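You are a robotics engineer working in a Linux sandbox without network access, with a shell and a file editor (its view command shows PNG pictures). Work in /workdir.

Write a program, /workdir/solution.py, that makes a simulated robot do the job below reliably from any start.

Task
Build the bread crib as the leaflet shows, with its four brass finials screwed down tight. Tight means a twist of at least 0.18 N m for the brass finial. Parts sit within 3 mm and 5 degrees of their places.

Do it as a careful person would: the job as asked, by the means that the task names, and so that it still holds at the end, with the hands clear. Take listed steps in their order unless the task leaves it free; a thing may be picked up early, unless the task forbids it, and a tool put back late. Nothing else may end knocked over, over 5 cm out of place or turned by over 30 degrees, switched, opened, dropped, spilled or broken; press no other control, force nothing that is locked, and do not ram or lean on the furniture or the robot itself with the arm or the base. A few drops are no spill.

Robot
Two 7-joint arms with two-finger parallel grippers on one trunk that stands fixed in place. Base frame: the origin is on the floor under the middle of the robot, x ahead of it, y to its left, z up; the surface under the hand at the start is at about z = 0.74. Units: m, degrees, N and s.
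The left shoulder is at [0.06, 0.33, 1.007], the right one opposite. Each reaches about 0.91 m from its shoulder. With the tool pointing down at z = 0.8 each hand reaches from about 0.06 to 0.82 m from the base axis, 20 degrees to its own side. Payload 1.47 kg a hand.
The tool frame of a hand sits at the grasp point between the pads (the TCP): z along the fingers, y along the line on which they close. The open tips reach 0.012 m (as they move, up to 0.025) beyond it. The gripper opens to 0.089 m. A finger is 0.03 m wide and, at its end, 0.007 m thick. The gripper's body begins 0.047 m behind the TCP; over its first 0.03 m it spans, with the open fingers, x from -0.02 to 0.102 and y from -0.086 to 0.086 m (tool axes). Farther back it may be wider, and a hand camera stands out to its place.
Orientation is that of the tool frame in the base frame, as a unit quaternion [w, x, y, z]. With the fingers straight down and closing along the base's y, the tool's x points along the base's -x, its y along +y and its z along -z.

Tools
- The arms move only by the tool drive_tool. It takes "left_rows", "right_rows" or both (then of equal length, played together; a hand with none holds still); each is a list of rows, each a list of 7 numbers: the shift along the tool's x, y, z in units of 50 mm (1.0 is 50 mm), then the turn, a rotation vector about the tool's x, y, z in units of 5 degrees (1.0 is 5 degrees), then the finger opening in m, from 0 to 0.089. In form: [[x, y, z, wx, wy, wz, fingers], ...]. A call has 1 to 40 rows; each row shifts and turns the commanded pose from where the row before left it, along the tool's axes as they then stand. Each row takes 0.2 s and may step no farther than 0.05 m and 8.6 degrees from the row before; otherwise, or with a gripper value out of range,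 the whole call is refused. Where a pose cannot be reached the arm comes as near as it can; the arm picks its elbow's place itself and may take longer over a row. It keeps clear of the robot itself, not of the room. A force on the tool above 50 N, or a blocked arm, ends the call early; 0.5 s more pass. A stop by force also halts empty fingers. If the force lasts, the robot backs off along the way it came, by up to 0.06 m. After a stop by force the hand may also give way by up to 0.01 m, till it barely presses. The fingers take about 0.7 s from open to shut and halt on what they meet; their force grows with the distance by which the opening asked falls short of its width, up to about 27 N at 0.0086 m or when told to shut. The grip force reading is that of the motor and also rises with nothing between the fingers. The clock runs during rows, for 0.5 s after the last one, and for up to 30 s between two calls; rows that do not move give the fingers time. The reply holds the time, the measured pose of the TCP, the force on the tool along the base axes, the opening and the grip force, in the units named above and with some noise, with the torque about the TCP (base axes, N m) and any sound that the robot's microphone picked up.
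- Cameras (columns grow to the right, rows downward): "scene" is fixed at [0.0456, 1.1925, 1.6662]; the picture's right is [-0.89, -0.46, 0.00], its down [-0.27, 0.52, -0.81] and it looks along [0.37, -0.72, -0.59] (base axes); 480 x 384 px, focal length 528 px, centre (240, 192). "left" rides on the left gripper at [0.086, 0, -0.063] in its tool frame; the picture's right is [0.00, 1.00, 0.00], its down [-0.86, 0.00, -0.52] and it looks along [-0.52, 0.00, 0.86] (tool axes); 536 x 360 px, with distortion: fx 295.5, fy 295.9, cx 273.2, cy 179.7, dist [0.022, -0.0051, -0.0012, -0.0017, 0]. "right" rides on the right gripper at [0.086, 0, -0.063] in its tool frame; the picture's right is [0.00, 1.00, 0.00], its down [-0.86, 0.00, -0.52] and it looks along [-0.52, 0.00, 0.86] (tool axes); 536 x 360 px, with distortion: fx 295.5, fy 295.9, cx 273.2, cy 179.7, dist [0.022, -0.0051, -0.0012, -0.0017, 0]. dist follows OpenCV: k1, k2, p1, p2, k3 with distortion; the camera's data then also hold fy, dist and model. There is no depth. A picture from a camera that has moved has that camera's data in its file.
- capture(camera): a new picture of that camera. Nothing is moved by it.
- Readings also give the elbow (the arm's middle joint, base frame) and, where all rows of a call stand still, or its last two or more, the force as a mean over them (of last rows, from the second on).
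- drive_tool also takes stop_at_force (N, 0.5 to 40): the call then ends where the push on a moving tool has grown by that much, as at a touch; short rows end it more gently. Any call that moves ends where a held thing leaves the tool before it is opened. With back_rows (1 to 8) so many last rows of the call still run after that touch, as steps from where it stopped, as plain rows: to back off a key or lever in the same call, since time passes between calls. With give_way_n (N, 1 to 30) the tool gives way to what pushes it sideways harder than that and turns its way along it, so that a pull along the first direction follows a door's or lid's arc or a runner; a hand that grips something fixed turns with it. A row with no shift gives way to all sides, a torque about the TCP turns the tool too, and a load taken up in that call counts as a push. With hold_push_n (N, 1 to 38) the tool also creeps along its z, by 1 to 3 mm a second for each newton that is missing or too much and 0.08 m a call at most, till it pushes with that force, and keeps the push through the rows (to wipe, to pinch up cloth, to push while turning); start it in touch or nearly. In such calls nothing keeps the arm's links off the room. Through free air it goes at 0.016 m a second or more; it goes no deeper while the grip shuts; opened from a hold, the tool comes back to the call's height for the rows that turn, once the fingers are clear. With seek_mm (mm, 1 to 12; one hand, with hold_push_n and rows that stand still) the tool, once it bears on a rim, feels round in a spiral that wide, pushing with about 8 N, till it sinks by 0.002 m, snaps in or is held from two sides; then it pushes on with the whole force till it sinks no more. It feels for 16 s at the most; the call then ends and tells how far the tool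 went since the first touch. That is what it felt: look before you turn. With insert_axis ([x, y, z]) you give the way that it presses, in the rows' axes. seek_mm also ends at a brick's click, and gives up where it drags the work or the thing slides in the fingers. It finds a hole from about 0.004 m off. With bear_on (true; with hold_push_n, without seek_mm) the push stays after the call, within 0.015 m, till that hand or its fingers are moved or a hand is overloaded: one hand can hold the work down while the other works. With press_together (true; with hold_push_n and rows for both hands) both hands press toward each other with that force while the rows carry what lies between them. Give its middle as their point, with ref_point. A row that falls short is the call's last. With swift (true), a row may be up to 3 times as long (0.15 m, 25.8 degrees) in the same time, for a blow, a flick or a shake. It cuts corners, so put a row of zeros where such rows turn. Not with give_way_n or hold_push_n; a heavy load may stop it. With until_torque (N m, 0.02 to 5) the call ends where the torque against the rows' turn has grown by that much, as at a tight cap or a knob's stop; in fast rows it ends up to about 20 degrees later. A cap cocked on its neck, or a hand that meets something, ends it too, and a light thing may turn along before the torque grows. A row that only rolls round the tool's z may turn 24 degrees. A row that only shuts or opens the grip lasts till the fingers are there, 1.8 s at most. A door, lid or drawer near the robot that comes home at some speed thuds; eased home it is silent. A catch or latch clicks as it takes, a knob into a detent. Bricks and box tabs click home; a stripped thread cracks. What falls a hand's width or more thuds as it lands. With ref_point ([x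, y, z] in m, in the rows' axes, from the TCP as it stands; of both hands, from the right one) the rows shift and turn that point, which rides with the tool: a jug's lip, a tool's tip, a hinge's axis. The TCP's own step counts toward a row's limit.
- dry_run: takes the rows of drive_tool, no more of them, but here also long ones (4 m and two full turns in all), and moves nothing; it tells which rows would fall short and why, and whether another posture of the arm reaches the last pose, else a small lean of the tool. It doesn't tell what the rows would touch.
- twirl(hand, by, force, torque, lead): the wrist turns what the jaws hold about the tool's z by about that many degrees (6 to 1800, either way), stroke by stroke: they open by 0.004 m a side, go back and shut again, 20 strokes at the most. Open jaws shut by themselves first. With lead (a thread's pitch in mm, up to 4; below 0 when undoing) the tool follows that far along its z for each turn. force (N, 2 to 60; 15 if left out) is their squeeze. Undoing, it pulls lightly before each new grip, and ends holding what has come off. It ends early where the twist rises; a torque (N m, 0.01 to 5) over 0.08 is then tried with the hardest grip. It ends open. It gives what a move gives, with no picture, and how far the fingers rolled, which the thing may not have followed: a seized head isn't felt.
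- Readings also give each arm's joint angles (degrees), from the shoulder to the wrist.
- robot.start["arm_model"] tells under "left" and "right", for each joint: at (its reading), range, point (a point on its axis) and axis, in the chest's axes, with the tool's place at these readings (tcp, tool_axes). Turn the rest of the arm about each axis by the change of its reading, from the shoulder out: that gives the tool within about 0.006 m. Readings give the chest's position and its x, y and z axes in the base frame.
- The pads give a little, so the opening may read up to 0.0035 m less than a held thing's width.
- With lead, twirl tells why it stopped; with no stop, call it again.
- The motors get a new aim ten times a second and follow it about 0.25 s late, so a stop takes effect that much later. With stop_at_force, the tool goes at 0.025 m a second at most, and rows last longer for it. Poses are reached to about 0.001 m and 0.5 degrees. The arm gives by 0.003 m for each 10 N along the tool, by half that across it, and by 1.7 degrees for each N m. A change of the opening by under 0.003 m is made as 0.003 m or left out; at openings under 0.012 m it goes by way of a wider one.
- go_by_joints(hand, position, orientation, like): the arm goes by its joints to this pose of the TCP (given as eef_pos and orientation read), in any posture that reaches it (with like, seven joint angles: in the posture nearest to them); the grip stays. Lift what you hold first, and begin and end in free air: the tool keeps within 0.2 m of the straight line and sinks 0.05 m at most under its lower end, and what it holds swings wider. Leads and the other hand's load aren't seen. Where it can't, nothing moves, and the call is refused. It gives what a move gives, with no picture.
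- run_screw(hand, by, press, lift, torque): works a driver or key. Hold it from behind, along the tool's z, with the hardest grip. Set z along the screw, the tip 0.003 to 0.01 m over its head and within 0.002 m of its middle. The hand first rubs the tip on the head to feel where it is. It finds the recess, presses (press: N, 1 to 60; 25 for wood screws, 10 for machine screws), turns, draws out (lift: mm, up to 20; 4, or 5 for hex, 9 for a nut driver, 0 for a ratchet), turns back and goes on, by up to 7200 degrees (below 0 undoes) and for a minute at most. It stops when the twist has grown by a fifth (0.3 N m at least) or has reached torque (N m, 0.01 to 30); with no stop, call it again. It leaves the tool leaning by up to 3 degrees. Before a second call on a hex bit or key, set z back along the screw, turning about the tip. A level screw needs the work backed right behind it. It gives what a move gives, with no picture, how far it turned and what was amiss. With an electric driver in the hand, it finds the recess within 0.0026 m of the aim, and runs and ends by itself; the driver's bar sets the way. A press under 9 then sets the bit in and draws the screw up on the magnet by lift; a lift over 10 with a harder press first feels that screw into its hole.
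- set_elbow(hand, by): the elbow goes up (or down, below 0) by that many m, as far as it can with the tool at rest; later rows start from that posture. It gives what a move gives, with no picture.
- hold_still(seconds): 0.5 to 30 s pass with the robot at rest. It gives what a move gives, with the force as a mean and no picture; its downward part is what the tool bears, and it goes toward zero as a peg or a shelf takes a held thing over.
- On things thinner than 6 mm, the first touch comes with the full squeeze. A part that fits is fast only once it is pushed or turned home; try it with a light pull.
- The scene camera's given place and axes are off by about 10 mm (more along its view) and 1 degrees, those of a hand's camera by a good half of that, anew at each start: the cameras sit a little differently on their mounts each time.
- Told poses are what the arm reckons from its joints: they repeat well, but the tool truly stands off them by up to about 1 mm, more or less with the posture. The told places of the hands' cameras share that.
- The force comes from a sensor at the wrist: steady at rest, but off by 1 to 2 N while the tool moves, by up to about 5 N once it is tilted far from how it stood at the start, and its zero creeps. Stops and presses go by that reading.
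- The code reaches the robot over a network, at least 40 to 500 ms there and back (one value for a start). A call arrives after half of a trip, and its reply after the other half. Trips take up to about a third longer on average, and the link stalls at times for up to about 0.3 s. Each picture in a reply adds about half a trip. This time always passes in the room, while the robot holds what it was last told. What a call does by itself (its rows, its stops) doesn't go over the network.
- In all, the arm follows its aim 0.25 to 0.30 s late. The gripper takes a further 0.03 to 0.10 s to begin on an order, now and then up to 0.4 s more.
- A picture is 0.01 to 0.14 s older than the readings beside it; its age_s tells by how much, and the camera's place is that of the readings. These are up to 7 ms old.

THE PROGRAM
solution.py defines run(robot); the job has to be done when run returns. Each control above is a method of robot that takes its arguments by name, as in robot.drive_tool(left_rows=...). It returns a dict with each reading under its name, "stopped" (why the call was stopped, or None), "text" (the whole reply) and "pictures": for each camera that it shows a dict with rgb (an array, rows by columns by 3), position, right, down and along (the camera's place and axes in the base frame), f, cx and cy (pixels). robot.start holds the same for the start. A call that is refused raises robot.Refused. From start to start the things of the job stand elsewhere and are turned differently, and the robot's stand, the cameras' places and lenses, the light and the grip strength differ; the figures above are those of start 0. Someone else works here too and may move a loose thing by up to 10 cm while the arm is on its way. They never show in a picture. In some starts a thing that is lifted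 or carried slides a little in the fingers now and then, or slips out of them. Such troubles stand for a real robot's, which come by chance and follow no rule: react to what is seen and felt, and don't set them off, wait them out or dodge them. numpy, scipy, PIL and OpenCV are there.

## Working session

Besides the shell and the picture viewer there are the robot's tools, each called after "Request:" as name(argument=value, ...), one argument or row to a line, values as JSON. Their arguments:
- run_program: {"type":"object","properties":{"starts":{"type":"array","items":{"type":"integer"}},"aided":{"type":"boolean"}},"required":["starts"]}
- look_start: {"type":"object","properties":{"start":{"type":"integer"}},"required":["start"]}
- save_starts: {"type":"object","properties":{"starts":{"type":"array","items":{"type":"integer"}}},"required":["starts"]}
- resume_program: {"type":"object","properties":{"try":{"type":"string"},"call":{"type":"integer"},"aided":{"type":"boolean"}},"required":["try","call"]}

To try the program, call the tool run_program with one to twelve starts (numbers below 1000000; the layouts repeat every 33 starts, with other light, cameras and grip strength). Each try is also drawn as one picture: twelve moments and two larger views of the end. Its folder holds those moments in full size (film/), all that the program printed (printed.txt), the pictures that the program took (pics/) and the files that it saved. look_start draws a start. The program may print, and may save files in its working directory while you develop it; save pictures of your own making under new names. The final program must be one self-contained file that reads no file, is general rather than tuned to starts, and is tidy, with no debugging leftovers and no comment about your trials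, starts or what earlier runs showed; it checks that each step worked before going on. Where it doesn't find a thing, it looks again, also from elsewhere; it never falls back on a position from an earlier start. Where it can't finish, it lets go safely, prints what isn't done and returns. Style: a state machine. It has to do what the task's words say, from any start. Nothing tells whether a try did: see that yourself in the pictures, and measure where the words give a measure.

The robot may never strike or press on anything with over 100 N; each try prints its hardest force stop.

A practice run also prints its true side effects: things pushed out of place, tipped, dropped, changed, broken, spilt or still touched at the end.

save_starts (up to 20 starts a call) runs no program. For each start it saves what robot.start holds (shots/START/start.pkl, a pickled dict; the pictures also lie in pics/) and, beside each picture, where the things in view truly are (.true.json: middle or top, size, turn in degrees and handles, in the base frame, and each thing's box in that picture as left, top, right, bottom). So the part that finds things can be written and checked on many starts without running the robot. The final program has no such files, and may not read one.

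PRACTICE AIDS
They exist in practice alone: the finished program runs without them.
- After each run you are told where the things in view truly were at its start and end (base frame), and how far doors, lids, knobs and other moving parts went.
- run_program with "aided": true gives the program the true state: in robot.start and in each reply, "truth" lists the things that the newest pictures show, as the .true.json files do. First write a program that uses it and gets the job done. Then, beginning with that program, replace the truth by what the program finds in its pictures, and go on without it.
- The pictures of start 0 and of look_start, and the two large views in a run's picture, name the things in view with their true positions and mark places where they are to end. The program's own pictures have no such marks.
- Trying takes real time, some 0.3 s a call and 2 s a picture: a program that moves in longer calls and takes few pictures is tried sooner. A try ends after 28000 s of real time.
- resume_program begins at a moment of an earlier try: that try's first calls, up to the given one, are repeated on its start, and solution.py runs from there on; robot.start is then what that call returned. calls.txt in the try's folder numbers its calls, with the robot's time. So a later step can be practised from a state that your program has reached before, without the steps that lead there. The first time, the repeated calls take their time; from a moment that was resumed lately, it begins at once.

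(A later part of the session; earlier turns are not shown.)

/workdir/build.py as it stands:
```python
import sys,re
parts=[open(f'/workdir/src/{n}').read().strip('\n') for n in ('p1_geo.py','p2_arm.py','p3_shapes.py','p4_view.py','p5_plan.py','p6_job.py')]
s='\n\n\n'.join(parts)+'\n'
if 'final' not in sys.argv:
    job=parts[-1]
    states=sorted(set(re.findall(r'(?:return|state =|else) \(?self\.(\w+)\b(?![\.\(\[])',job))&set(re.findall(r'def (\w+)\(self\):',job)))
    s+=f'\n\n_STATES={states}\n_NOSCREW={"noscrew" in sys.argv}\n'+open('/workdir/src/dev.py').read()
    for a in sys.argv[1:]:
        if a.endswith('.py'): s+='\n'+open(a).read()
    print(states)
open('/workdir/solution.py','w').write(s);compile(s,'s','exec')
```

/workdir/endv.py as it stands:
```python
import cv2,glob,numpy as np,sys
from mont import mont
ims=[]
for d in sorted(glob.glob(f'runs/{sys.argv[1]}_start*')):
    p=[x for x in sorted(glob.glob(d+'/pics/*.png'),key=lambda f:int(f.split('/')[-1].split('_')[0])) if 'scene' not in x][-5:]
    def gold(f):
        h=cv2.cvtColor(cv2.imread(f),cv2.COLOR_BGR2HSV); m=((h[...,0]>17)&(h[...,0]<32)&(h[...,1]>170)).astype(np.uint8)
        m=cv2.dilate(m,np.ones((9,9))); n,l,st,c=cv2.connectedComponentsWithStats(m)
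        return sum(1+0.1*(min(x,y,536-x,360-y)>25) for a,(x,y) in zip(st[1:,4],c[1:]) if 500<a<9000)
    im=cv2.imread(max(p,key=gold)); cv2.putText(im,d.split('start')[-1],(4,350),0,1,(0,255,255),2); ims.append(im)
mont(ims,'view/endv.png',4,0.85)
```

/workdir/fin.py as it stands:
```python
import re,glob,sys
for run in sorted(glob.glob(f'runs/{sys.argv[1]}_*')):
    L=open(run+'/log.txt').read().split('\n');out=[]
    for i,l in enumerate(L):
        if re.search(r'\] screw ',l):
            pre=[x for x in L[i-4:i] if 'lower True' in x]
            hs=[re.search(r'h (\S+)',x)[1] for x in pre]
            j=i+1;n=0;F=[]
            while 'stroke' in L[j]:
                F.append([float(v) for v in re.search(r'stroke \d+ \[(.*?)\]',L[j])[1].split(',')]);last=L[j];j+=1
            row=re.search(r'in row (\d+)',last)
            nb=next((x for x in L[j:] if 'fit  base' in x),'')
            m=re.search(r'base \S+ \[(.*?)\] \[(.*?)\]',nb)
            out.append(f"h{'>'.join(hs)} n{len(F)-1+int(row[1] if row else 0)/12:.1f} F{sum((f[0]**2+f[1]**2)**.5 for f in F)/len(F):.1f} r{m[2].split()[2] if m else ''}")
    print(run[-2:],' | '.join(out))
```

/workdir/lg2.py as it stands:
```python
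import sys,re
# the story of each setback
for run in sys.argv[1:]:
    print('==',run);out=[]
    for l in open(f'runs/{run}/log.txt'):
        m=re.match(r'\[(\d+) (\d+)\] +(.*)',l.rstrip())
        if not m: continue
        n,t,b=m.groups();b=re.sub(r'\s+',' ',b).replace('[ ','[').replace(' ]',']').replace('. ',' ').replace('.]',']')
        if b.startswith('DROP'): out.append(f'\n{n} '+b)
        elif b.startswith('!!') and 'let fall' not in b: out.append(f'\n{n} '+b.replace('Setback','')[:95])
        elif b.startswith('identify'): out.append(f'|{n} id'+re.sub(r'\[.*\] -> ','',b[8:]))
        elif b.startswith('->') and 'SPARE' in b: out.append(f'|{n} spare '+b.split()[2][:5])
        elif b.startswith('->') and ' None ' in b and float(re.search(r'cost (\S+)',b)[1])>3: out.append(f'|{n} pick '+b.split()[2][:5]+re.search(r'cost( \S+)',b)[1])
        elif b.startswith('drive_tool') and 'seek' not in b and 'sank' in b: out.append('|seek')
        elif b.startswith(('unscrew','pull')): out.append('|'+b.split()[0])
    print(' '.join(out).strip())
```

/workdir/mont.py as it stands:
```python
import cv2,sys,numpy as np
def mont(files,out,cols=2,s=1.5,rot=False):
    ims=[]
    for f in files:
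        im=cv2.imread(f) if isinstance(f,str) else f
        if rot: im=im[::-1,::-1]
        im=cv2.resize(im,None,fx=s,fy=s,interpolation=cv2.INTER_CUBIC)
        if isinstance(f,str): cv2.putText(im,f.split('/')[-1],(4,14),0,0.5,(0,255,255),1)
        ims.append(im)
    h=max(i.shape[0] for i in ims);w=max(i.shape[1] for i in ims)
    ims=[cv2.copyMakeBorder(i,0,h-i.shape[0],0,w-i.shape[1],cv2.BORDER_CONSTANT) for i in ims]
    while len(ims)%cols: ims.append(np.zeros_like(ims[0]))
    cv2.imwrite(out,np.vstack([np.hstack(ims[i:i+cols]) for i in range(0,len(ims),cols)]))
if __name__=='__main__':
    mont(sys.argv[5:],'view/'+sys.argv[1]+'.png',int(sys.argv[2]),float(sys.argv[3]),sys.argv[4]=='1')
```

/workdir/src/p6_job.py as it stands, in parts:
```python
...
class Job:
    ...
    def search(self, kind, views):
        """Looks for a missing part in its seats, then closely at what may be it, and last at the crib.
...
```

Request:
run_program(
  starts=[264,266,267,269,271,276,277,279,280,283,286,291],
)

```text
start 264: the program ran to its end; ended at 1565 s after 558 calls; force stops 0; side effects: none; picture: runs/040_start264/film.png
truly, at the start (base frame, m): crib base middle [0.442, 0.164, 0.807], turned -179.0 degrees; ash spindle middle [0.564, 0.499, 0.804], turned -90.0 degrees; ash spindle middle [0.564, 0.453, 0.804], turned -90.0 degrees; ash spindle middle [0.564, 0.407, 0.804], turned -90.0 degrees; ash spindle middle [0.564, 0.361, 0.804], turned -90.0 degrees; ash spindle middle [0.616, 0.499, 0.804], turned -90.0 degrees; ash spindle middle [0.616, 0.453, 0.804], turned -90.0 degrees; ash spindle middle [0.616, 0.407, 0.804], turned -90.0 degrees; ash spindle middle [0.616, 0.361, 0.804], turned -90.0 degrees; turned post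 middle [0.587, -0.206, 0.782], turned -158.0 degrees; turned post middle [0.632, -0.002, 0.782], turned 61.0 degrees; turned post middle [0.549, -0.358, 0.782], turned -52.0 degrees; turned post middle [0.622, 0.143, 0.782], turned 107.0 degrees; long rail middle [0.753, 0.54, 0.748], turned 109.0 degrees; short rail middle [0.783, 0.153, 0.748], turned 86.0 degrees; long rail middle [0.709, 0.187, 0.748], turned -85.0 degrees
truly, at the end (base frame, m): crib base middle [0.434, 0.161, 0.807], turned 180.0 degrees; ash spindle middle [0.486, 0.109, 0.804], turned 180.0 degrees; ash spindle middle [0.434, 0.109, 0.804], turned 180.0 degrees; ash spindle middle [0.434, 0.213, 0.804], turned -122.0 degrees; ash spindle middle [0.33, 0.162, 0.804], turned 87.0 degrees; ash spindle middle [0.486, 0.213, 0.804], turned -121.0 degrees; ash spindle middle [0.538, 0.161, 0.804], turned 159.0 degrees; ash spindle middle [0.382, 0.109, 0.804], turned 59.0 degrees; ash spindle middle [0.382, 0.213, 0.804], turned -122.0 degrees; turned post middle [0.33, 0.11, 0.806], turned -26.0 degrees; turned post middle [0.538, 0.109, 0.806], turned 49.0 degrees; turned post middle [0.331, 0.213, 0.806], turned 78.0 degrees; turned post middle [0.538, 0.212, 0.806], turned 177.0 degrees; long rail middle [0.434, 0.109, 0.856], turned 180.0 degrees; short rail middle [0.331, 0.162, 0.856], turned 90.0 degrees; long rail middle [0.435, 0.213, 0.856], turned -1.0 degrees
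The crib is built and its finials are tight.
real 2813 cpu 102 sim 1565.0

start 266: the program ran to its end; ended at 1816 s after 597 calls; force stops 0; side effects: none; picture: runs/040_start266/film.png
truly, at the start (base frame, m): crib base middle [0.51, 0.149, 0.807], turned -94.0 degrees; ash spindle middle [0.564, 0.449, 0.804], turned -90.0 degrees; ash spindle middle [0.564, 0.403, 0.804], turned -90.0 degrees; ash spindle middle [0.564, 0.357, 0.804], turned -90.0 degrees; ash spindle middle [0.564, 0.311, 0.804], turned -90.0 degrees; ash spindle middle [0.616, 0.449, 0.804], turned -90.0 degrees; ash spindle middle [0.616, 0.403, 0.804], turned -90.0 degrees; ash spindle middle [0.616, 0.357, 0.804], turned -90.0 degrees; ash spindle middle [0.616, 0.311, 0.804], turned -90.0 degrees; turned post middle [0.601, -0.113, 0.782], turned 99.0 degrees; turned post middle [0.729, 0.05, 0.782], turned 79.0 degrees; turned post middle [0.451, -0.066, 0.782], turned 64.0 degrees; turned post middle [0.587, -0.2, 0.782], turned -59.0 degrees; long rail middle [0.701, 0.295, 0.748], turned -85.0 degrees; short rail middle [0.659, 0.02, 0.748], turned -87.0 degrees; long rail middle [0.771, 0.278, 0.748], turned -90.0 degrees
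truly, at the end (base frame, m): crib base middle [0.509, 0.15, 0.807], turned -94.0 degrees; ash spindle middle [0.561, 0.146, 0.804], turned -157.0 degrees; ash spindle middle [0.502, 0.046, 0.804], turned 173.0 degrees; ash spindle middle [0.454, 0.102, 0.804], turned 116.0 degrees; ash spindle middle [0.458, 0.154, 0.804], turned 146.0 degrees; ash spindle middle [0.557, 0.094, 0.804], turned 145.0 degrees; ash spindle middle [0.565, 0.198, 0.804], turned -95.0 degrees; ash spindle middle [0.517, 0.253, 0.804], turned -125.0 degrees; ash spindle middle [0.461, 0.205, 0.804], turned -4.0 degrees; turned post middle [0.554, 0.043, 0.806], turned 75.0 degrees; turned post middle [0.569, 0.25, 0.806], turned 171.0 degrees; long rail middle [0.561, 0.145, 0.856], turned -94.0 degrees; short rail middle [0.517, 0.253, 0.856], turned -4.0 degrees; long rail middle [0.457, 0.154, 0.856], turned -94.0 degrees; short rail middle [0.502, 0.046, 0.856], turned -4.0 degrees; brass finial middle [0.45, 0.05, 0.878], turned -44.0 degrees
grasp: the fingers did not close on the finial
The crib is built and its finials are tight.
real 2860 cpu 149 sim 1815.4

start 267: the program ran to its end; ended at 1805 s after 616 calls; force stops 0; side effects: none; picture: runs/040_start267/film.png
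truly, at the start (base frame, m): crib base middle [0.517, 0.076, 0.807], turned 15.0 degrees; ash spindle middle [0.564, 0.399, 0.804], turned -90.0 degrees; ash spindle middle [0.564, 0.353, 0.804], turned -90.0 degrees; ash spindle middle [0.564, 0.307, 0.804], turned -90.0 degrees; ash spindle middle [0.564, 0.261, 0.804], turned -90.0 degrees; ash spindle middle [0.616, 0.399, 0.804], turned -90.0 degrees; ash spindle middle [0.616, 0.353, 0.804], turned -90.0 degrees; ash spindle middle [0.616, 0.307, 0.804], turned -90.0 degrees; ash spindle middle [0.616, 0.261, 0.804], turned -90.0 degrees; turned post middle [0.435, -0.202, 0.782], turned -22.0 degrees; turned post middle [0.557, -0.175, 0.782], turned 123.0 degrees; turned post middle [0.482, -0.075, 0.782], turned -57.0 degrees; turned post middle [0.578, -0.397, 0.782], turned 45.0 degrees; long rail middle [0.715, 0.147, 0.748], turned 95.0 degrees; short rail middle [0.67, -0.279, 0.748], turned -95.0 degrees; long rail middle [0.784, 0.241, 0.748], turned -90.0 degrees
truly, at the end (base frame, m): crib base middle [0.514, 0.074, 0.807], turned 12.0 degrees; ash spindle middle [0.576, 0.033, 0.804], turned -169.0 degrees; ash spindle middle [0.525, 0.023, 0.804], turned -179.0 degrees; ash spindle middle [0.474, 0.012, 0.804], turned 131.0 degrees; ash spindle middle [0.453, 0.114, 0.804], turned 120.0 degrees; ash spindle middle [0.555, 0.135, 0.804], turned -121.0 degrees; ash spindle middle [0.616, 0.095, 0.804], turned 158.0 degrees; ash spindle middle [0.504, 0.125, 0.804], turned -48.0 degrees; ash spindle middle [0.413, 0.053, 0.804], turned 161.0 degrees; turned post middle [0.627, 0.044, 0.806], turned 8.0 degrees; turned post middle [0.423, 0.002, 0.806], turned 35.0 degrees; turned post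 middle [0.606, 0.145, 0.806], turned 52.0 degrees; turned post middle [0.402, 0.104, 0.806], turned -175.0 degrees; long rail middle [0.504, 0.124, 0.856], turned -168.0 degrees; short rail middle [0.616, 0.095, 0.856], turned -78.0 degrees; long rail middle [0.525, 0.023, 0.856], turned 12.0 degrees
grasp: the fingers did not close on the finial
The crib is built and its finials are tight.
real 2869 cpu 159 sim 1804.8

start 269: the program ran to its end; ended at 1796 s after 648 calls; force stops 0; side effects: none; picture: runs/040_start269/film.png
truly, at the start (base frame, m): crib base middle [0.467, 0.088, 0.807], turned 69.0 degrees; ash spindle middle [0.564, 0.449, 0.804], turned -90.0 degrees; ash spindle middle [0.564, 0.403, 0.804], turned -90.0 degrees; ash spindle middle [0.564, 0.357, 0.804], turned -90.0 degrees; ash spindle middle [0.564, 0.311, 0.804], turned -90.0 degrees; ash spindle middle [0.616, 0.449, 0.804], turned -90.0 degrees; ash spindle middle [0.616, 0.403, 0.804], turned -90.0 degrees; ash spindle middle [0.616, 0.357, 0.804], turned -90.0 degrees; ash spindle middle [0.616, 0.311, 0.804], turned -90.0 degrees; turned post middle [0.732, -0.202, 0.782], turned -4.0 degrees; turned post middle [0.527, -0.21, 0.782], turned -84.0 degrees; turned post middle [0.521, -0.118, 0.782], turned -173.0 degrees; turned post middle [0.652, -0.212, 0.782], turned -83.0 degrees; long rail middle [0.708, 0.22, 0.748], turned -92.0 degrees; short rail middle [0.736, 0.01, 0.748], turned -25.0 degrees; long rail middle [0.764, 0.298, 0.748], turned -89.0 degrees
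truly, at the end (base frame, m): crib base middle [0.475, 0.078, 0.807], turned 63.0 degrees; ash spindle middle [0.521, 0.054, 0.804], turned 178.0 degrees; ash spindle middle [0.545, 0.1, 0.804], turned -118.0 degrees; ash spindle middle [0.522, 0.17, 0.804], turned -157.0 degrees; ash spindle middle [0.452, 0.148, 0.804], turned -18.0 degrees; ash spindle middle [0.497, 0.008, 0.804], turned 121.0 degrees; ash spindle middle [0.405, 0.056, 0.804], turned 74.0 degrees; ash spindle middle [0.427, -0.014, 0.804], turned 150.0 degrees; ash spindle middle [0.429, 0.102, 0.804], turned 123.0 degrees; turned post middle [0.477, 0.194, 0.806], turned 94.0 degrees; turned post middle [0.381, 0.01, 0.806], turned 108.0 degrees; turned post middle [0.568, 0.147, 0.806], turned -118.0 degrees; turned post middle [0.473, -0.038, 0.806], turned -143.0 degrees; long rail middle [0.521, 0.053, 0.856], turned -117.0 degrees; short rail middle [0.427, -0.015, 0.856], turned -28.0 degrees; long rail middle [0.429, 0.102, 0.856], turned -117.0 degrees
carry: stopped in row 5 (left hand): the held thing left the tool; the commanded pose is now the measured one
carry: stopped in row 6 (left hand): the held thing left the tool; the commanded pose is now the measured one
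The crib is built and its finials are tight.
real 2925 cpu 182 sim 1795.8

start 271: the program ran to its end; ended at 2435 s after 852 calls; force stops 0; side effects: none; picture: runs/040_start271/film.png
truly, at the start (base frame, m): crib base middle [0.582, 0.128, 0.807], turned -91.0 degrees; ash spindle middle [0.564, 0.449, 0.804], turned -90.0 degrees; ash spindle middle [0.564, 0.403, 0.804], turned -90.0 degrees; ash spindle middle [0.564, 0.357, 0.804], turned -90.0 degrees; ash spindle middle [0.564, 0.311, 0.804], turned -90.0 degrees; ash spindle middle [0.616, 0.449, 0.804], turned -90.0 degrees; ash spindle middle [0.616, 0.403, 0.804], turned -90.0 degrees; ash spindle middle [0.616, 0.357, 0.804], turned -90.0 degrees; ash spindle middle [0.616, 0.311, 0.804], turned -90.0 degrees; turned post middle [0.517, -0.076, 0.782], turned -81.0 degrees; turned post middle [0.626, -0.265, 0.782], turned -37.0 degrees; turned post middle [0.44, -0.001, 0.782], turned 127.0 degrees; turned post middle [0.522, -0.219, 0.782], turned 156.0 degrees; long rail middle [0.7, 0.299, 0.748], turned -91.0 degrees; short rail middle [0.692, -0.14, 0.748], turned -100.0 degrees; long rail middle [0.77, 0.209, 0.748], turned 98.0 degrees
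truly, at the end (base frame, m): crib base middle [0.578, 0.133, 0.807], turned -96.0 degrees; ash spindle middle [0.624, 0.076, 0.804], turned 139.0 degrees; ash spindle middle [0.635, 0.179, 0.804], turned -96.0 degrees; ash spindle middle [0.567, 0.03, 0.804], turned 173.0 degrees; ash spindle middle [0.526, 0.138, 0.804], turned 145.0 degrees; ash spindle middle [0.629, 0.128, 0.804], turned -158.0 degrees; ash spindle middle [0.521, 0.087, 0.804], turned 92.0 degrees; ash spindle middle [0.588, 0.237, 0.804], turned -127.0 degrees; ash spindle middle [0.532, 0.19, 0.804], turned -6.0 degrees; turned post middle [0.64, 0.231, 0.806], turned -17.0 degrees; turned post middle [0.515, 0.035, 0.806], turned -92.0 degrees; turned post middle [0.619, 0.024, 0.806], turned 110.0 degrees; turned post middle [0.537, 0.242, 0.806], turned -99.0 degrees; long rail middle [0.629, 0.127, 0.856], turned -96.0 degrees; short rail middle [0.567, 0.03, 0.856], turned 174.0 degrees; long rail middle [0.526, 0.139, 0.856], turned 84.0 degrees
grasp: the fingers did not close on the short rail
carry: stopped in row 9 (left hand): the held thing left the tool; the commanded pose is now the measured one
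carry: stopped in row 16 (left hand): the held thing left the tool; the commanded pose is now the measured one
retry: the short rail does not go into its seat
carry: stopped in row 5 (right hand): the held thing left the tool; the commanded pose is now the measured one
The crib is built and its finials are tight.
real 4395 cpu 437 sim 2435.3

start 276: the program ran to its end; ended at 1703 s after 642 calls; force stops 0; side effects: none; picture: runs/040_start276/film.png
truly, at the start (base frame, m): crib base middle [0.482, -0.002, 0.807], turned -19.0 degrees; ash spindle middle [0.564, 0.299, 0.804], turned -90.0 degrees; ash spindle middle [0.564, 0.253, 0.804], turned -90.0 degrees; ash spindle middle [0.564, 0.207, 0.804], turned -90.0 degrees; ash spindle middle [0.564, 0.161, 0.804], turned -90.0 degrees; ash spindle middle [0.616, 0.299, 0.804], turned -90.0 degrees; ash spindle middle [0.616, 0.253, 0.804], turned -90.0 degrees; ash spindle middle [0.616, 0.207, 0.804], turned -90.0 degrees; ash spindle middle [0.616, 0.161, 0.804], turned -90.0 degrees; turned post middle [0.672, -0.397, 0.782], turned -68.0 degrees; turned post middle [0.727, -0.209, 0.782], turned -82.0 degrees; turned post middle [0.484, -0.209, 0.782], turned 18.0 degrees; turned post middle [0.485, -0.275, 0.782], turned -169.0 degrees; long rail middle [0.69, 0.152, 0.748], turned 80.0 degrees; short rail middle [0.614, -0.27, 0.748], turned 43.0 degrees; long rail middle [0.758, 0.071, 0.748], turned -92.0 degrees
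truly, at the end (base frame, m): crib base middle [0.481, 0.0, 0.807], turned -21.0 degrees; ash spindle middle [0.511, -0.067, 0.804], turned -141.0 degrees; ash spindle middle [0.414, -0.03, 0.804], turned 108.0 degrees; ash spindle middle [0.578, -0.038, 0.804], turned -150.0 degrees; ash spindle middle [0.5, 0.048, 0.804], turned -60.0 degrees; ash spindle middle [0.548, 0.03, 0.804], turned -82.0 degrees; ash spindle middle [0.463, -0.049, 0.804], turned -133.0 degrees; ash spindle middle [0.451, 0.067, 0.804], turned -71.0 degrees; ash spindle middle [0.384, 0.037, 0.804], turned 141.0 degrees; turned post middle [0.596, 0.011, 0.806], turned -136.0 degrees; turned post middle [0.366, -0.011, 0.806], turned 147.0 degrees; turned post middle [0.559, -0.086, 0.806], turned 17.0 degrees; turned post middle [0.403, 0.085, 0.806], turned -59.0 degrees; long rail middle [0.5, 0.048, 0.856], turned 159.0 degrees; short rail middle [0.578, -0.038, 0.856], turned 69.0 degrees; long rail middle [0.463, -0.049, 0.856], turned -21.0 degrees
carry: stopped in row 5 (right hand): the held thing left the tool; the commanded pose is now the measured one
The crib is built and its finials are tight.
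real 3023 cpu 204 sim 1702.6

start 277: the program ran to its end; ended at 1709 s after 629 calls; force stops 0; side effects: none; picture: runs/040_start277/film.png
truly, at the start (base frame, m): crib base middle [0.588, 0.028, 0.807], turned -94.0 degrees; ash spindle middle [0.564, 0.349, 0.804], turned -90.0 degrees; ash spindle middle [0.564, 0.303, 0.804], turned -90.0 degrees; ash spindle middle [0.564, 0.257, 0.804], turned -90.0 degrees; ash spindle middle [0.564, 0.211, 0.804], turned -90.0 degrees; ash spindle middle [0.616, 0.349, 0.804], turned -90.0 degrees; ash spindle middle [0.616, 0.303, 0.804], turned -90.0 degrees; ash spindle middle [0.616, 0.257, 0.804], turned -90.0 degrees; ash spindle middle [0.616, 0.211, 0.804], turned -90.0 degrees; turned post middle [0.781, -0.428, 0.782], turned 96.0 degrees; turned post middle [0.627, -0.209, 0.782], turned 13.0 degrees; turned post middle [0.449, -0.42, 0.782], turned 151.0 degrees; turned post middle [0.714, -0.301, 0.782], turned 126.0 degrees; long rail middle [0.713, 0.122, 0.748], turned -87.0 degrees; short rail middle [0.715, -0.112, 0.748], turned -91.0 degrees; long rail middle [0.772, 0.258, 0.748], turned -95.0 degrees
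truly, at the end (base frame, m): crib base middle [0.595, 0.022, 0.807], turned -99.0 degrees; ash spindle middle [0.646, 0.014, 0.804], turned -172.0 degrees; ash spindle middle [0.655, 0.065, 0.804], turned -40.0 degrees; ash spindle middle [0.612, 0.124, 0.804], turned -69.0 degrees; ash spindle middle [0.579, -0.081, 0.804], turned -119.0 degrees; ash spindle middle [0.638, -0.038, 0.804], turned 142.0 degrees; ash spindle middle [0.536, -0.022, 0.804], turned 152.0 degrees; ash spindle middle [0.544, 0.03, 0.804], turned 140.0 degrees; ash spindle middle [0.552, 0.081, 0.804], turned -1.0 degrees; turned post middle [0.663, 0.116, 0.806], turned 177.0 degrees; turned post middle [0.527, -0.072, 0.806], turned 91.0 degrees; turned post middle [0.629, -0.089, 0.806], turned 76.0 degrees; long rail middle [0.544, 0.03, 0.856], turned 81.0 degrees; short rail middle [0.612, 0.124, 0.856], turned 171.0 degrees; long rail middle [0.647, 0.013, 0.856], turned -99.0 degrees; short rail middle [0.579, -0.081, 0.856], turned 171.0 degrees
grasp: the fingers did not close on the finial
The crib is built and its finials are tight.
real 2947 cpu 190 sim 1708.6

start 279: the program ran to its end; ended at 1983 s after 660 calls; force stops 0; side effects: none; picture: runs/040_start279/film.png
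truly, at the start (base frame, m): crib base middle [0.437, 0.163, 0.807], turned 12.0 degrees; ash spindle middle [0.564, 0.449, 0.804], turned -90.0 degrees; ash spindle middle [0.564, 0.403, 0.804], turned -90.0 degrees; ash spindle middle [0.564, 0.357, 0.804], turned -90.0 degrees; ash spindle middle [0.564, 0.311, 0.804], turned -90.0 degrees; ash spindle middle [0.616, 0.449, 0.804], turned -90.0 degrees; ash spindle middle [0.616, 0.403, 0.804], turned -90.0 degrees; ash spindle middle [0.616, 0.357, 0.804], turned -90.0 degrees; ash spindle middle [0.616, 0.311, 0.804], turned -90.0 degrees; turned post middle [0.535, -0.203, 0.782], turned 156.0 degrees; turned post middle [0.553, -0.359, 0.782], turned 88.0 degrees; turned post middle [0.391, -0.191, 0.782], turned -47.0 degrees; turned post middle [0.728, -0.258, 0.782], turned 38.0 degrees; long rail middle [0.696, 0.173, 0.748], turned -85.0 degrees; short rail middle [0.636, -0.061, 0.748], turned -171.0 degrees; long rail middle [0.767, 0.233, 0.748], turned 94.0 degrees
truly, at the end (base frame, m): crib base middle [0.418, 0.17, 0.807], turned 17.0 degrees; ash spindle middle [0.483, 0.135, 0.804], turned -162.0 degrees; ash spindle middle [0.434, 0.12, 0.804], turned -175.0 degrees; ash spindle middle [0.384, 0.105, 0.804], turned 74.0 degrees; ash spindle middle [0.354, 0.205, 0.804], turned -43.0 degrees; ash spindle middle [0.453, 0.235, 0.804], turned -104.0 degrees; ash spindle middle [0.518, 0.2, 0.804], turned 174.0 degrees; ash spindle middle [0.403, 0.22, 0.804], turned -106.0 degrees; ash spindle middle [0.319, 0.14, 0.804], turned 167.0 degrees; turned post middle [0.503, 0.251, 0.806], turned -158.0 degrees; turned post middle [0.334, 0.091, 0.806], turned -123.0 degrees; turned post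 middle [0.533, 0.151, 0.806], turned -10.0 degrees; turned post middle [0.304, 0.19, 0.806], turned -175.0 degrees; long rail middle [0.404, 0.22, 0.856], turned -163.0 degrees; short rail middle [0.518, 0.2, 0.856], turned 107.0 degrees; long rail middle [0.434, 0.12, 0.856], turned -163.0 degrees
carry: stopped in row 11 (left hand): the held thing left the tool; the commanded pose is now the measured one
grasp: the fingers did not close on the short rail
The crib is built and its finials are tight.
real 3377 cpu 180 sim 1982.4

start 280: the program ran to its end; ended at 1897 s after 596 calls; force stops 0; side effects: none; picture: runs/040_start280/film.png
truly, at the start (base frame, m): crib base middle [0.595, 0.0, 0.807], turned -90.0 degrees; ash spindle middle [0.564, 0.349, 0.804], turned -90.0 degrees; ash spindle middle [0.564, 0.303, 0.804], turned -90.0 degrees; ash spindle middle [0.564, 0.257, 0.804], turned -90.0 degrees; ash spindle middle [0.564, 0.211, 0.804], turned -90.0 degrees; ash spindle middle [0.616, 0.349, 0.804], turned -90.0 degrees; ash spindle middle [0.616, 0.303, 0.804], turned -90.0 degrees; ash spindle middle [0.616, 0.257, 0.804], turned -90.0 degrees; ash spindle middle [0.616, 0.211, 0.804], turned -90.0 degrees; turned post middle [0.561, -0.311, 0.782], turned -165.0 degrees; turned post middle [0.602, -0.479, 0.782], turned -126.0 degrees; turned post middle [0.643, -0.362, 0.782], turned -165.0 degrees; turned post middle [0.414, -0.264, 0.782], turned 156.0 degrees; long rail middle [0.704, 0.125, 0.748], turned -91.0 degrees; short rail middle [0.555, -0.204, 0.748], turned 16.0 degrees; long rail middle [0.772, 0.136, 0.748], turned -88.0 degrees
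truly, at the end (base frame, m): crib base middle [0.596, 0.003, 0.807], turned -92.0 degrees; ash spindle middle [0.648, 0.001, 0.804], turned -163.0 degrees; ash spindle middle [0.65, 0.053, 0.804], turned -32.0 degrees; ash spindle middle [0.543, -0.047, 0.804], turned 157.0 degrees; ash spindle middle [0.546, 0.056, 0.804], turned 8.0 degrees; ash spindle middle [0.647, -0.051, 0.804], turned 146.0 degrees; ash spindle middle [0.593, -0.101, 0.804], turned -122.0 degrees; ash spindle middle [0.6, 0.107, 0.804], turned -62.0 degrees; ash spindle middle [0.544, 0.004, 0.804], turned 158.0 degrees; turned post middle [0.645, -0.103, 0.806], turned 154.0 degrees; turned post middle [0.54, -0.099, 0.806], turned -167.0 degrees; turned post middle [0.548, 0.108, 0.806], turned -36.0 degrees; turned post middle [0.651, 0.105, 0.806], turned -106.0 degrees; long rail middle [0.545, 0.005, 0.856], turned -92.0 degrees; short rail middle [0.594, -0.101, 0.856], turned -2.0 degrees; long rail middle [0.649, 0.002, 0.856], turned -92.0 degrees
The crib is built and its finials are tight.
real 3684 cpu 224 sim 1897.0

start 283: the program ran to its end; ended at 1469 s after 554 calls; force stops 0; side effects: none; picture: runs/040_start283/film.png
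truly, at the start (base frame, m): crib base middle [0.44, 0.001, 0.807], turned 14.0 degrees; ash spindle middle [0.564, 0.299, 0.804], turned -90.0 degrees; ash spindle middle [0.564, 0.253, 0.804], turned -90.0 degrees; ash spindle middle [0.564, 0.207, 0.804], turned -90.0 degrees; ash spindle middle [0.564, 0.161, 0.804], turned -90.0 degrees; ash spindle middle [0.616, 0.299, 0.804], turned -90.0 degrees; ash spindle middle [0.616, 0.253, 0.804], turned -90.0 degrees; ash spindle middle [0.616, 0.207, 0.804], turned -90.0 degrees; ash spindle middle [0.616, 0.161, 0.804], turned -90.0 degrees; turned post middle [0.469, -0.426, 0.782], turned 134.0 degrees; turned post middle [0.601, -0.278, 0.782], turned 50.0 degrees; turned post middle [0.606, -0.336, 0.782], turned -63.0 degrees; turned post middle [0.622, -0.198, 0.782], turned 115.0 degrees; long rail middle [0.716, 0.179, 0.748], turned -84.0 degrees; short rail middle [0.661, 0.059, 0.748], turned 90.0 degrees; long rail middle [0.773, 0.135, 0.748], turned -92.0 degrees
truly, at the end (base frame, m): crib base middle [0.435, -0.012, 0.807], turned 11.0 degrees; ash spindle middle [0.496, -0.053, 0.804], turned -108.0 degrees; ash spindle middle [0.425, 0.039, 0.804], turned -40.0 degrees; ash spindle middle [0.333, -0.032, 0.804], turned 169.0 degrees; ash spindle middle [0.394, -0.073, 0.804], turned 141.0 degrees; ash spindle middle [0.476, 0.049, 0.804], turned -59.0 degrees; ash spindle middle [0.445, -0.063, 0.804], turned -99.0 degrees; ash spindle middle [0.537, 0.009, 0.804], turned -128.0 degrees; ash spindle middle [0.374, 0.029, 0.804], turned 122.0 degrees; turned post middle [0.547, -0.042, 0.806], turned 107.0 degrees; turned post middle [0.527, 0.059, 0.806], turned 102.0 degrees; turned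 post middle [0.323, 0.019, 0.806], turned 79.0 degrees; turned post middle [0.343, -0.083, 0.806], turned -102.0 degrees; long rail middle [0.425, 0.039, 0.856], turned 11.0 degrees; short rail middle [0.334, -0.032, 0.856], turned 101.0 degrees; long rail middle [0.445, -0.063, 0.856], turned 11.0 degrees
The crib is built and its finials are tight.
real 2482 cpu 112 sim 1468.7

start 286: the program ran to its end; ended at 1591 s after 594 calls; force stops 0; side effects: none; picture: runs/040_start286/film.png
truly, at the start (base frame, m): crib base middle [0.507, 0.082, 0.807], turned -4.0 degrees; ash spindle middle [0.564, 0.349, 0.804], turned -90.0 degrees; ash spindle middle [0.564, 0.303, 0.804], turned -90.0 degrees; ash spindle middle [0.564, 0.257, 0.804], turned -90.0 degrees; ash spindle middle [0.564, 0.211, 0.804], turned -90.0 degrees; ash spindle middle [0.616, 0.349, 0.804], turned -90.0 degrees; ash spindle middle [0.616, 0.303, 0.804], turned -90.0 degrees; ash spindle middle [0.616, 0.257, 0.804], turned -90.0 degrees; ash spindle middle [0.616, 0.211, 0.804], turned -90.0 degrees; turned post middle [0.466, -0.039, 0.782], turned 144.0 degrees; turned post middle [0.509, -0.306, 0.782], turned -81.0 degrees; turned post middle [0.73, -0.211, 0.782], turned 67.0 degrees; turned post middle [0.549, -0.363, 0.782], turned 92.0 degrees; long rail middle [0.722, 0.146, 0.748], turned -90.0 degrees; short rail middle [0.638, -0.132, 0.748], turned -15.0 degrees; long rail middle [0.677, 0.146, 0.748], turned -89.0 degrees
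truly, at the end (base frame, m): crib base middle [0.505, 0.075, 0.807], turned -8.0 degrees; ash spindle middle [0.549, 0.016, 0.804], turned 172.0 degrees; ash spindle middle [0.608, 0.061, 0.804], turned -157.0 degrees; ash spindle middle [0.498, 0.023, 0.804], turned -128.0 degrees; ash spindle middle [0.402, 0.089, 0.804], turned 152.0 degrees; ash spindle middle [0.563, 0.12, 0.804], turned -131.0 degrees; ash spindle middle [0.446, 0.03, 0.804], turned 112.0 degrees; ash spindle middle [0.512, 0.127, 0.804], turned -68.0 degrees; ash spindle middle [0.46, 0.134, 0.804], turned -57.0 degrees; turned post middle [0.6, 0.009, 0.806], turned 158.0 degrees; turned post middle [0.409, 0.14, 0.806], turned 41.0 degrees; turned post middle [0.615, 0.112, 0.806], turned 109.0 degrees; turned post middle [0.394, 0.037, 0.806], turned -146.0 degrees; long rail middle [0.512, 0.126, 0.856], turned -8.0 degrees; short rail middle [0.402, 0.089, 0.856], turned 82.0 degrees; long rail middle [0.498, 0.023, 0.856], turned -8.0 degrees
The crib is built and its finials are tight.
real 2772 cpu 150 sim 1590.7

start 291: the program ran to its end; ended at 1595 s after 590 calls; force stops 0; side effects: none; picture: runs/040_start291/film.png
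truly, at the start (base frame, m): crib base middle [0.482, 0.051, 0.807], turned -34.0 degrees; ash spindle middle [0.564, 0.399, 0.804], turned -90.0 degrees; ash spindle middle [0.564, 0.353, 0.804], turned -90.0 degrees; ash spindle middle [0.564, 0.307, 0.804], turned -90.0 degrees; ash spindle middle [0.564, 0.261, 0.804], turned -90.0 degrees; ash spindle middle [0.616, 0.399, 0.804], turned -90.0 degrees; ash spindle middle [0.616, 0.353, 0.804], turned -90.0 degrees; ash spindle middle [0.616, 0.307, 0.804], turned -90.0 degrees; ash spindle middle [0.616, 0.261, 0.804], turned -90.0 degrees; turned post middle [0.377, -0.371, 0.782], turned 77.0 degrees; turned post middle [0.605, -0.304, 0.782], turned -61.0 degrees; turned post middle [0.394, -0.223, 0.782], turned 3.0 degrees; turned post middle [0.685, -0.157, 0.782], turned -73.0 degrees; long rail middle [0.527, 0.498, 0.748], turned 179.0 degrees; short rail middle [0.687, 0.035, 0.748], turned -111.0 degrees; long rail middle [0.715, 0.284, 0.748], turned 85.0 degrees
truly, at the end (base frame, m): crib base middle [0.467, 0.045, 0.807], turned -41.0 degrees; ash spindle middle [0.54, 0.05, 0.804], turned -166.0 degrees; ash spindle middle [0.5, 0.084, 0.804], turned -161.0 degrees; ash spindle middle [0.546, -0.023, 0.804], turned -81.0 degrees; ash spindle middle [0.461, 0.118, 0.804], turned 19.0 degrees; ash spindle middle [0.472, -0.029, 0.804], turned 139.0 degrees; ash spindle middle [0.433, 0.005, 0.804], turned 132.0 degrees; ash spindle middle [0.388, 0.112, 0.804], turned -11.0 degrees; ash spindle middle [0.393, 0.039, 0.804], turned 79.0 degrees; turned post middle [0.422, 0.151, 0.806], turned 167.0 degrees; turned post middle [0.579, 0.017, 0.806], turned -53.0 degrees; turned post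 middle [0.512, -0.062, 0.806], turned -19.0 degrees; turned post middle [0.354, 0.073, 0.806], turned -3.0 degrees; long rail middle [0.501, 0.084, 0.856], turned 139.0 degrees; short rail middle [0.546, -0.023, 0.856], turned -131.0 degrees; long rail middle [0.433, 0.005, 0.856], turned -41.0 degrees
The crib is built and its finials are tight.
real 2822 cpu 152 sim 1594.9
```

```bash
cd /workdir; python - <<'E'
import re,glob,numpy as np
v=[];f=[]
for run in sorted(glob.glob('runs/040_*')):
    L=open(run+'/log.txt').read().split('\n')
    for i,l in enumerate(L):
        if ' tug ' in l and 'stroke' in L[i-1]:
            m=re.search(r'idle (\S+) before (\S+) now \[(.*?)\] z (\S+)',l)
            z0=float(re.search(r'\] (0\.\d+)',L[i-1])[1])*1000
            v.append((round(float(m[3].split(',')[2])-float(m[1]),1),round(float(m[4])-z0,1)))
        if '] follow' in l:
            nb=next(x for x in L[i:] if 'fit  base' in x)
            m=re.search(r'base (\S+) \[(.*?)\] \[(.*?)\]',nb); f.append((float(m[1]),float(m[3].split()[2])))
print('tugs',len(v),sorted(v)[:3],sorted(v)[-12:]); print('follow',len(f),sorted(f)[:8],sorted(f,key=lambda x:-abs(x[1]))[:5])
E
python fin.py 040 | sed 's/h n/n/g' | cut -c1-110; python lg2.py 040_start271 | cut -c1-330; python endv.py 040
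```

```text
tugs 54 [(-8.0, 0.9), (-7.9, 1.0), (-7.9, 1.3)] [(-5.2, 1.6), (-4.9, 1.8), (-4.4, 0.0), (-4.3, 0.5), (-4.3, 1.7), (-3.9, 0.7), (-0.2, 3.4), (-0.1, 2.7), (-0.1, 2.8), (0.3, 2.5), (0.3, 3.6), (0.3, 3.6)]
follow 48 [(0.71, 1.0), (0.74, -0.0), (0.75, -0.1), (0.75, -0.1), (0.76, -1.2), (0.76, -0.5), (0.76, 0.1), (0.76, 0.3)] [(0.77, -4.6), (0.78, 4.5), (0.78, -2.8), (0.8, -2.3), (0.8, -1.3)]
64 n6.8 F3.0 r-0.4 | n6.8 F2.6 r1. | n6.8 F1.1 r-0. | n6.8 F1.1 r-0.7
66 n6.8 F2.2 r-0.2 | n6.8 F1.8 r-0.1 | n6.8 F2.0 r-0.6 | n6.8 F2.5 r0.2
67 n6.8 F3.3 r-2.3 | n6.8 F1.4 r-0. | n6.8 F1.4 r-0.8 | n6.8 F1.4 r0.1
69 n6.8 F2.5 r-0.7 | n6.8 F2.5 r-0.3 | n6.8 F2.5 r-0.3 | n6.8 F1.4 r-0.3
71 n6.8 F1.6 r-2.8 | n6.8 F1.2 r-0.9 | n6.8 F1.7 r-0.2 | n6.8 F3.4 r-0.3
76 n6.8 F2.0 r-1.3 | n6.8 F3.3 r-0.8 | n6.8 F1.1 r-0.6 | n6.8 F2.3 r-0.1
77 n6.8 F1.8 r-0.5 | n6.8 F1.2 r0.1 | n6.8 F3.4 r-0.3 | n6.8 F0.9 r-0.1
79 n6.8 F3.4 r4.5 | n6.8 F3.7 r-0.1 | n6.8 F1.4 r0.3 | n6.8 F2.3 r-0.5
80 n6.8 F2.8 r-1.3 | n6.8 F2.0 r-0.4 | n6.8 F0.9 r-0. | n6.8 F1.4 r-0.2
83 n6.8 F3.0 r-0.5 | n6.8 F2.7 r-1.2 | n6.8 F1.2 r-0.1 | n6.8 F0.7 r-1.
86 n6.8 F3.1 r-0.5 | n6.8 F2.8 r-0.4 | n6.8 F0.9 r-0.2 | n6.8 F1.7 r-0.2
91 n6.8 F2.5 r-4.6 | n6.8 F2.4 r-1. | n6.8 F1.9 r-0.8 | n6.8 F1.6 r-0.3
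== 040_start271
279 !! grasp ('the fingers did not close on the short rail') |318 id short rail 0.94 [724.1 -231.6 748.3] lean 0 yaw 79 |318 id short rail 0.30 [713.6 -243.9 796.1] lean 138 yaw 87 |334 pick short 4.4 |341 spare short 
355 !! carry ('stopped in row 9 (left hand): the held thing left the tool; the commanded pose is no |392 id short rail 0.95 [472.2 -164.2 748.1] lean 180 yaw 9 |392 id short rail 0.21 [419.5 -172.3 748.1] lean 180 yaw -171 |392 pick short 4.9 
400 !! carry ('stopped in row 16 (left hand): the held thing left the tool; the commanded pose is n |440 id short rail 0.98 [449.7 17.8 751.9] lean 90 yaw 151 |440 id short rail 0.16 [471.9 28.1 813.4] lean 85 yaw 95 |440 pick short 5.1 |448 spare short |455 pick short 5.3 |seek |seek 
481 !! retry ('the short rail does not go into its seat') |483 spare short |522 id short rail 1.01 [437.9 -259.7 748] lean 0 yaw 45 |522 id short rail 0.29 [477 -220.9 748] lean 0 yaw 45 
604 !! carry ('stopped in row 5 (right hand): the held thing left the tool; the commanded pose is n |642 id finial 0.83 [618.7 -284.7 755.7] lean 89 yaw -88 |642 id finial 0.30 [347.2 -510.8 748.2] lean 90 yaw 47 |697 pick finia 3.5 |703 spare finia |766 pick finia 3.6 |774 spare finia
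```

View /workdir/view/endv.png

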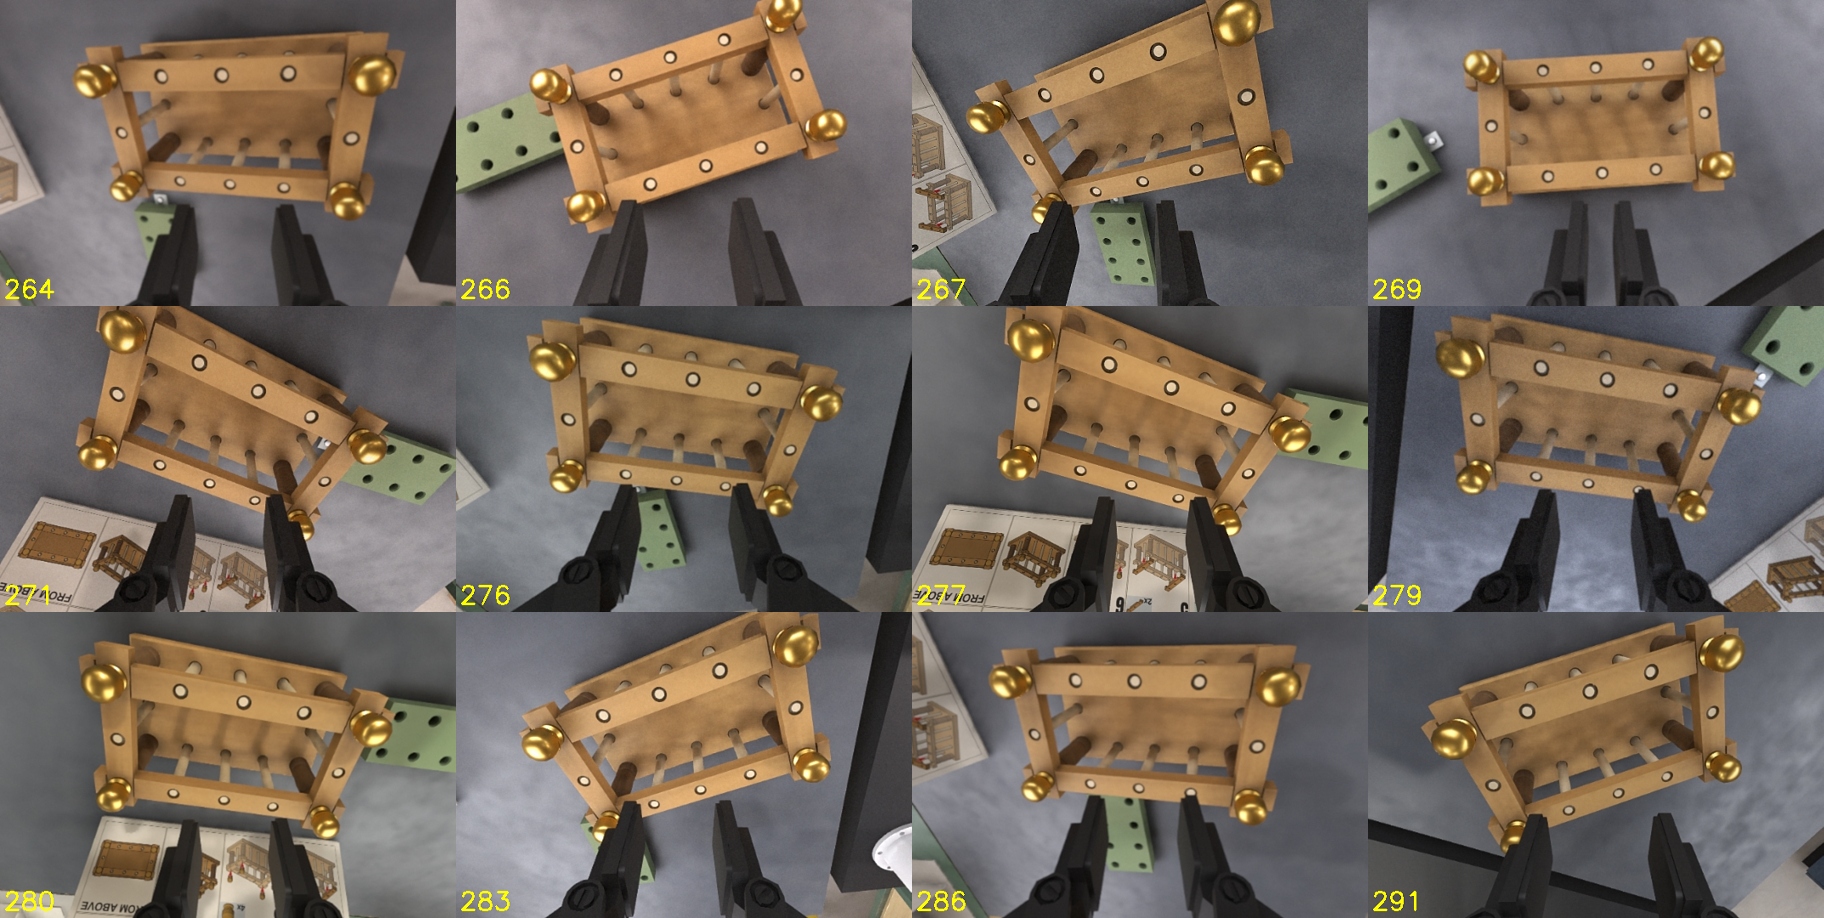

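```bash
cd /workdir; python build.py final; rm -rf bak/src_ctx11; cp -r src bak/src_ctx11; cp solution.py bak/final_041.py; wc -l solution.py; awk 'length>120' solution.py | wc -l; grep -nE "open\(|pickle|truth|_log|imwrite|TODO" solution.py; python -m pyflakes solution.py 2>&1 | head -3; diff bak/final_035.py solution.py | grep -c '^[<>]'
```

```text
1694 solution.py
0
python3.13: No module named pyflakes
25
```

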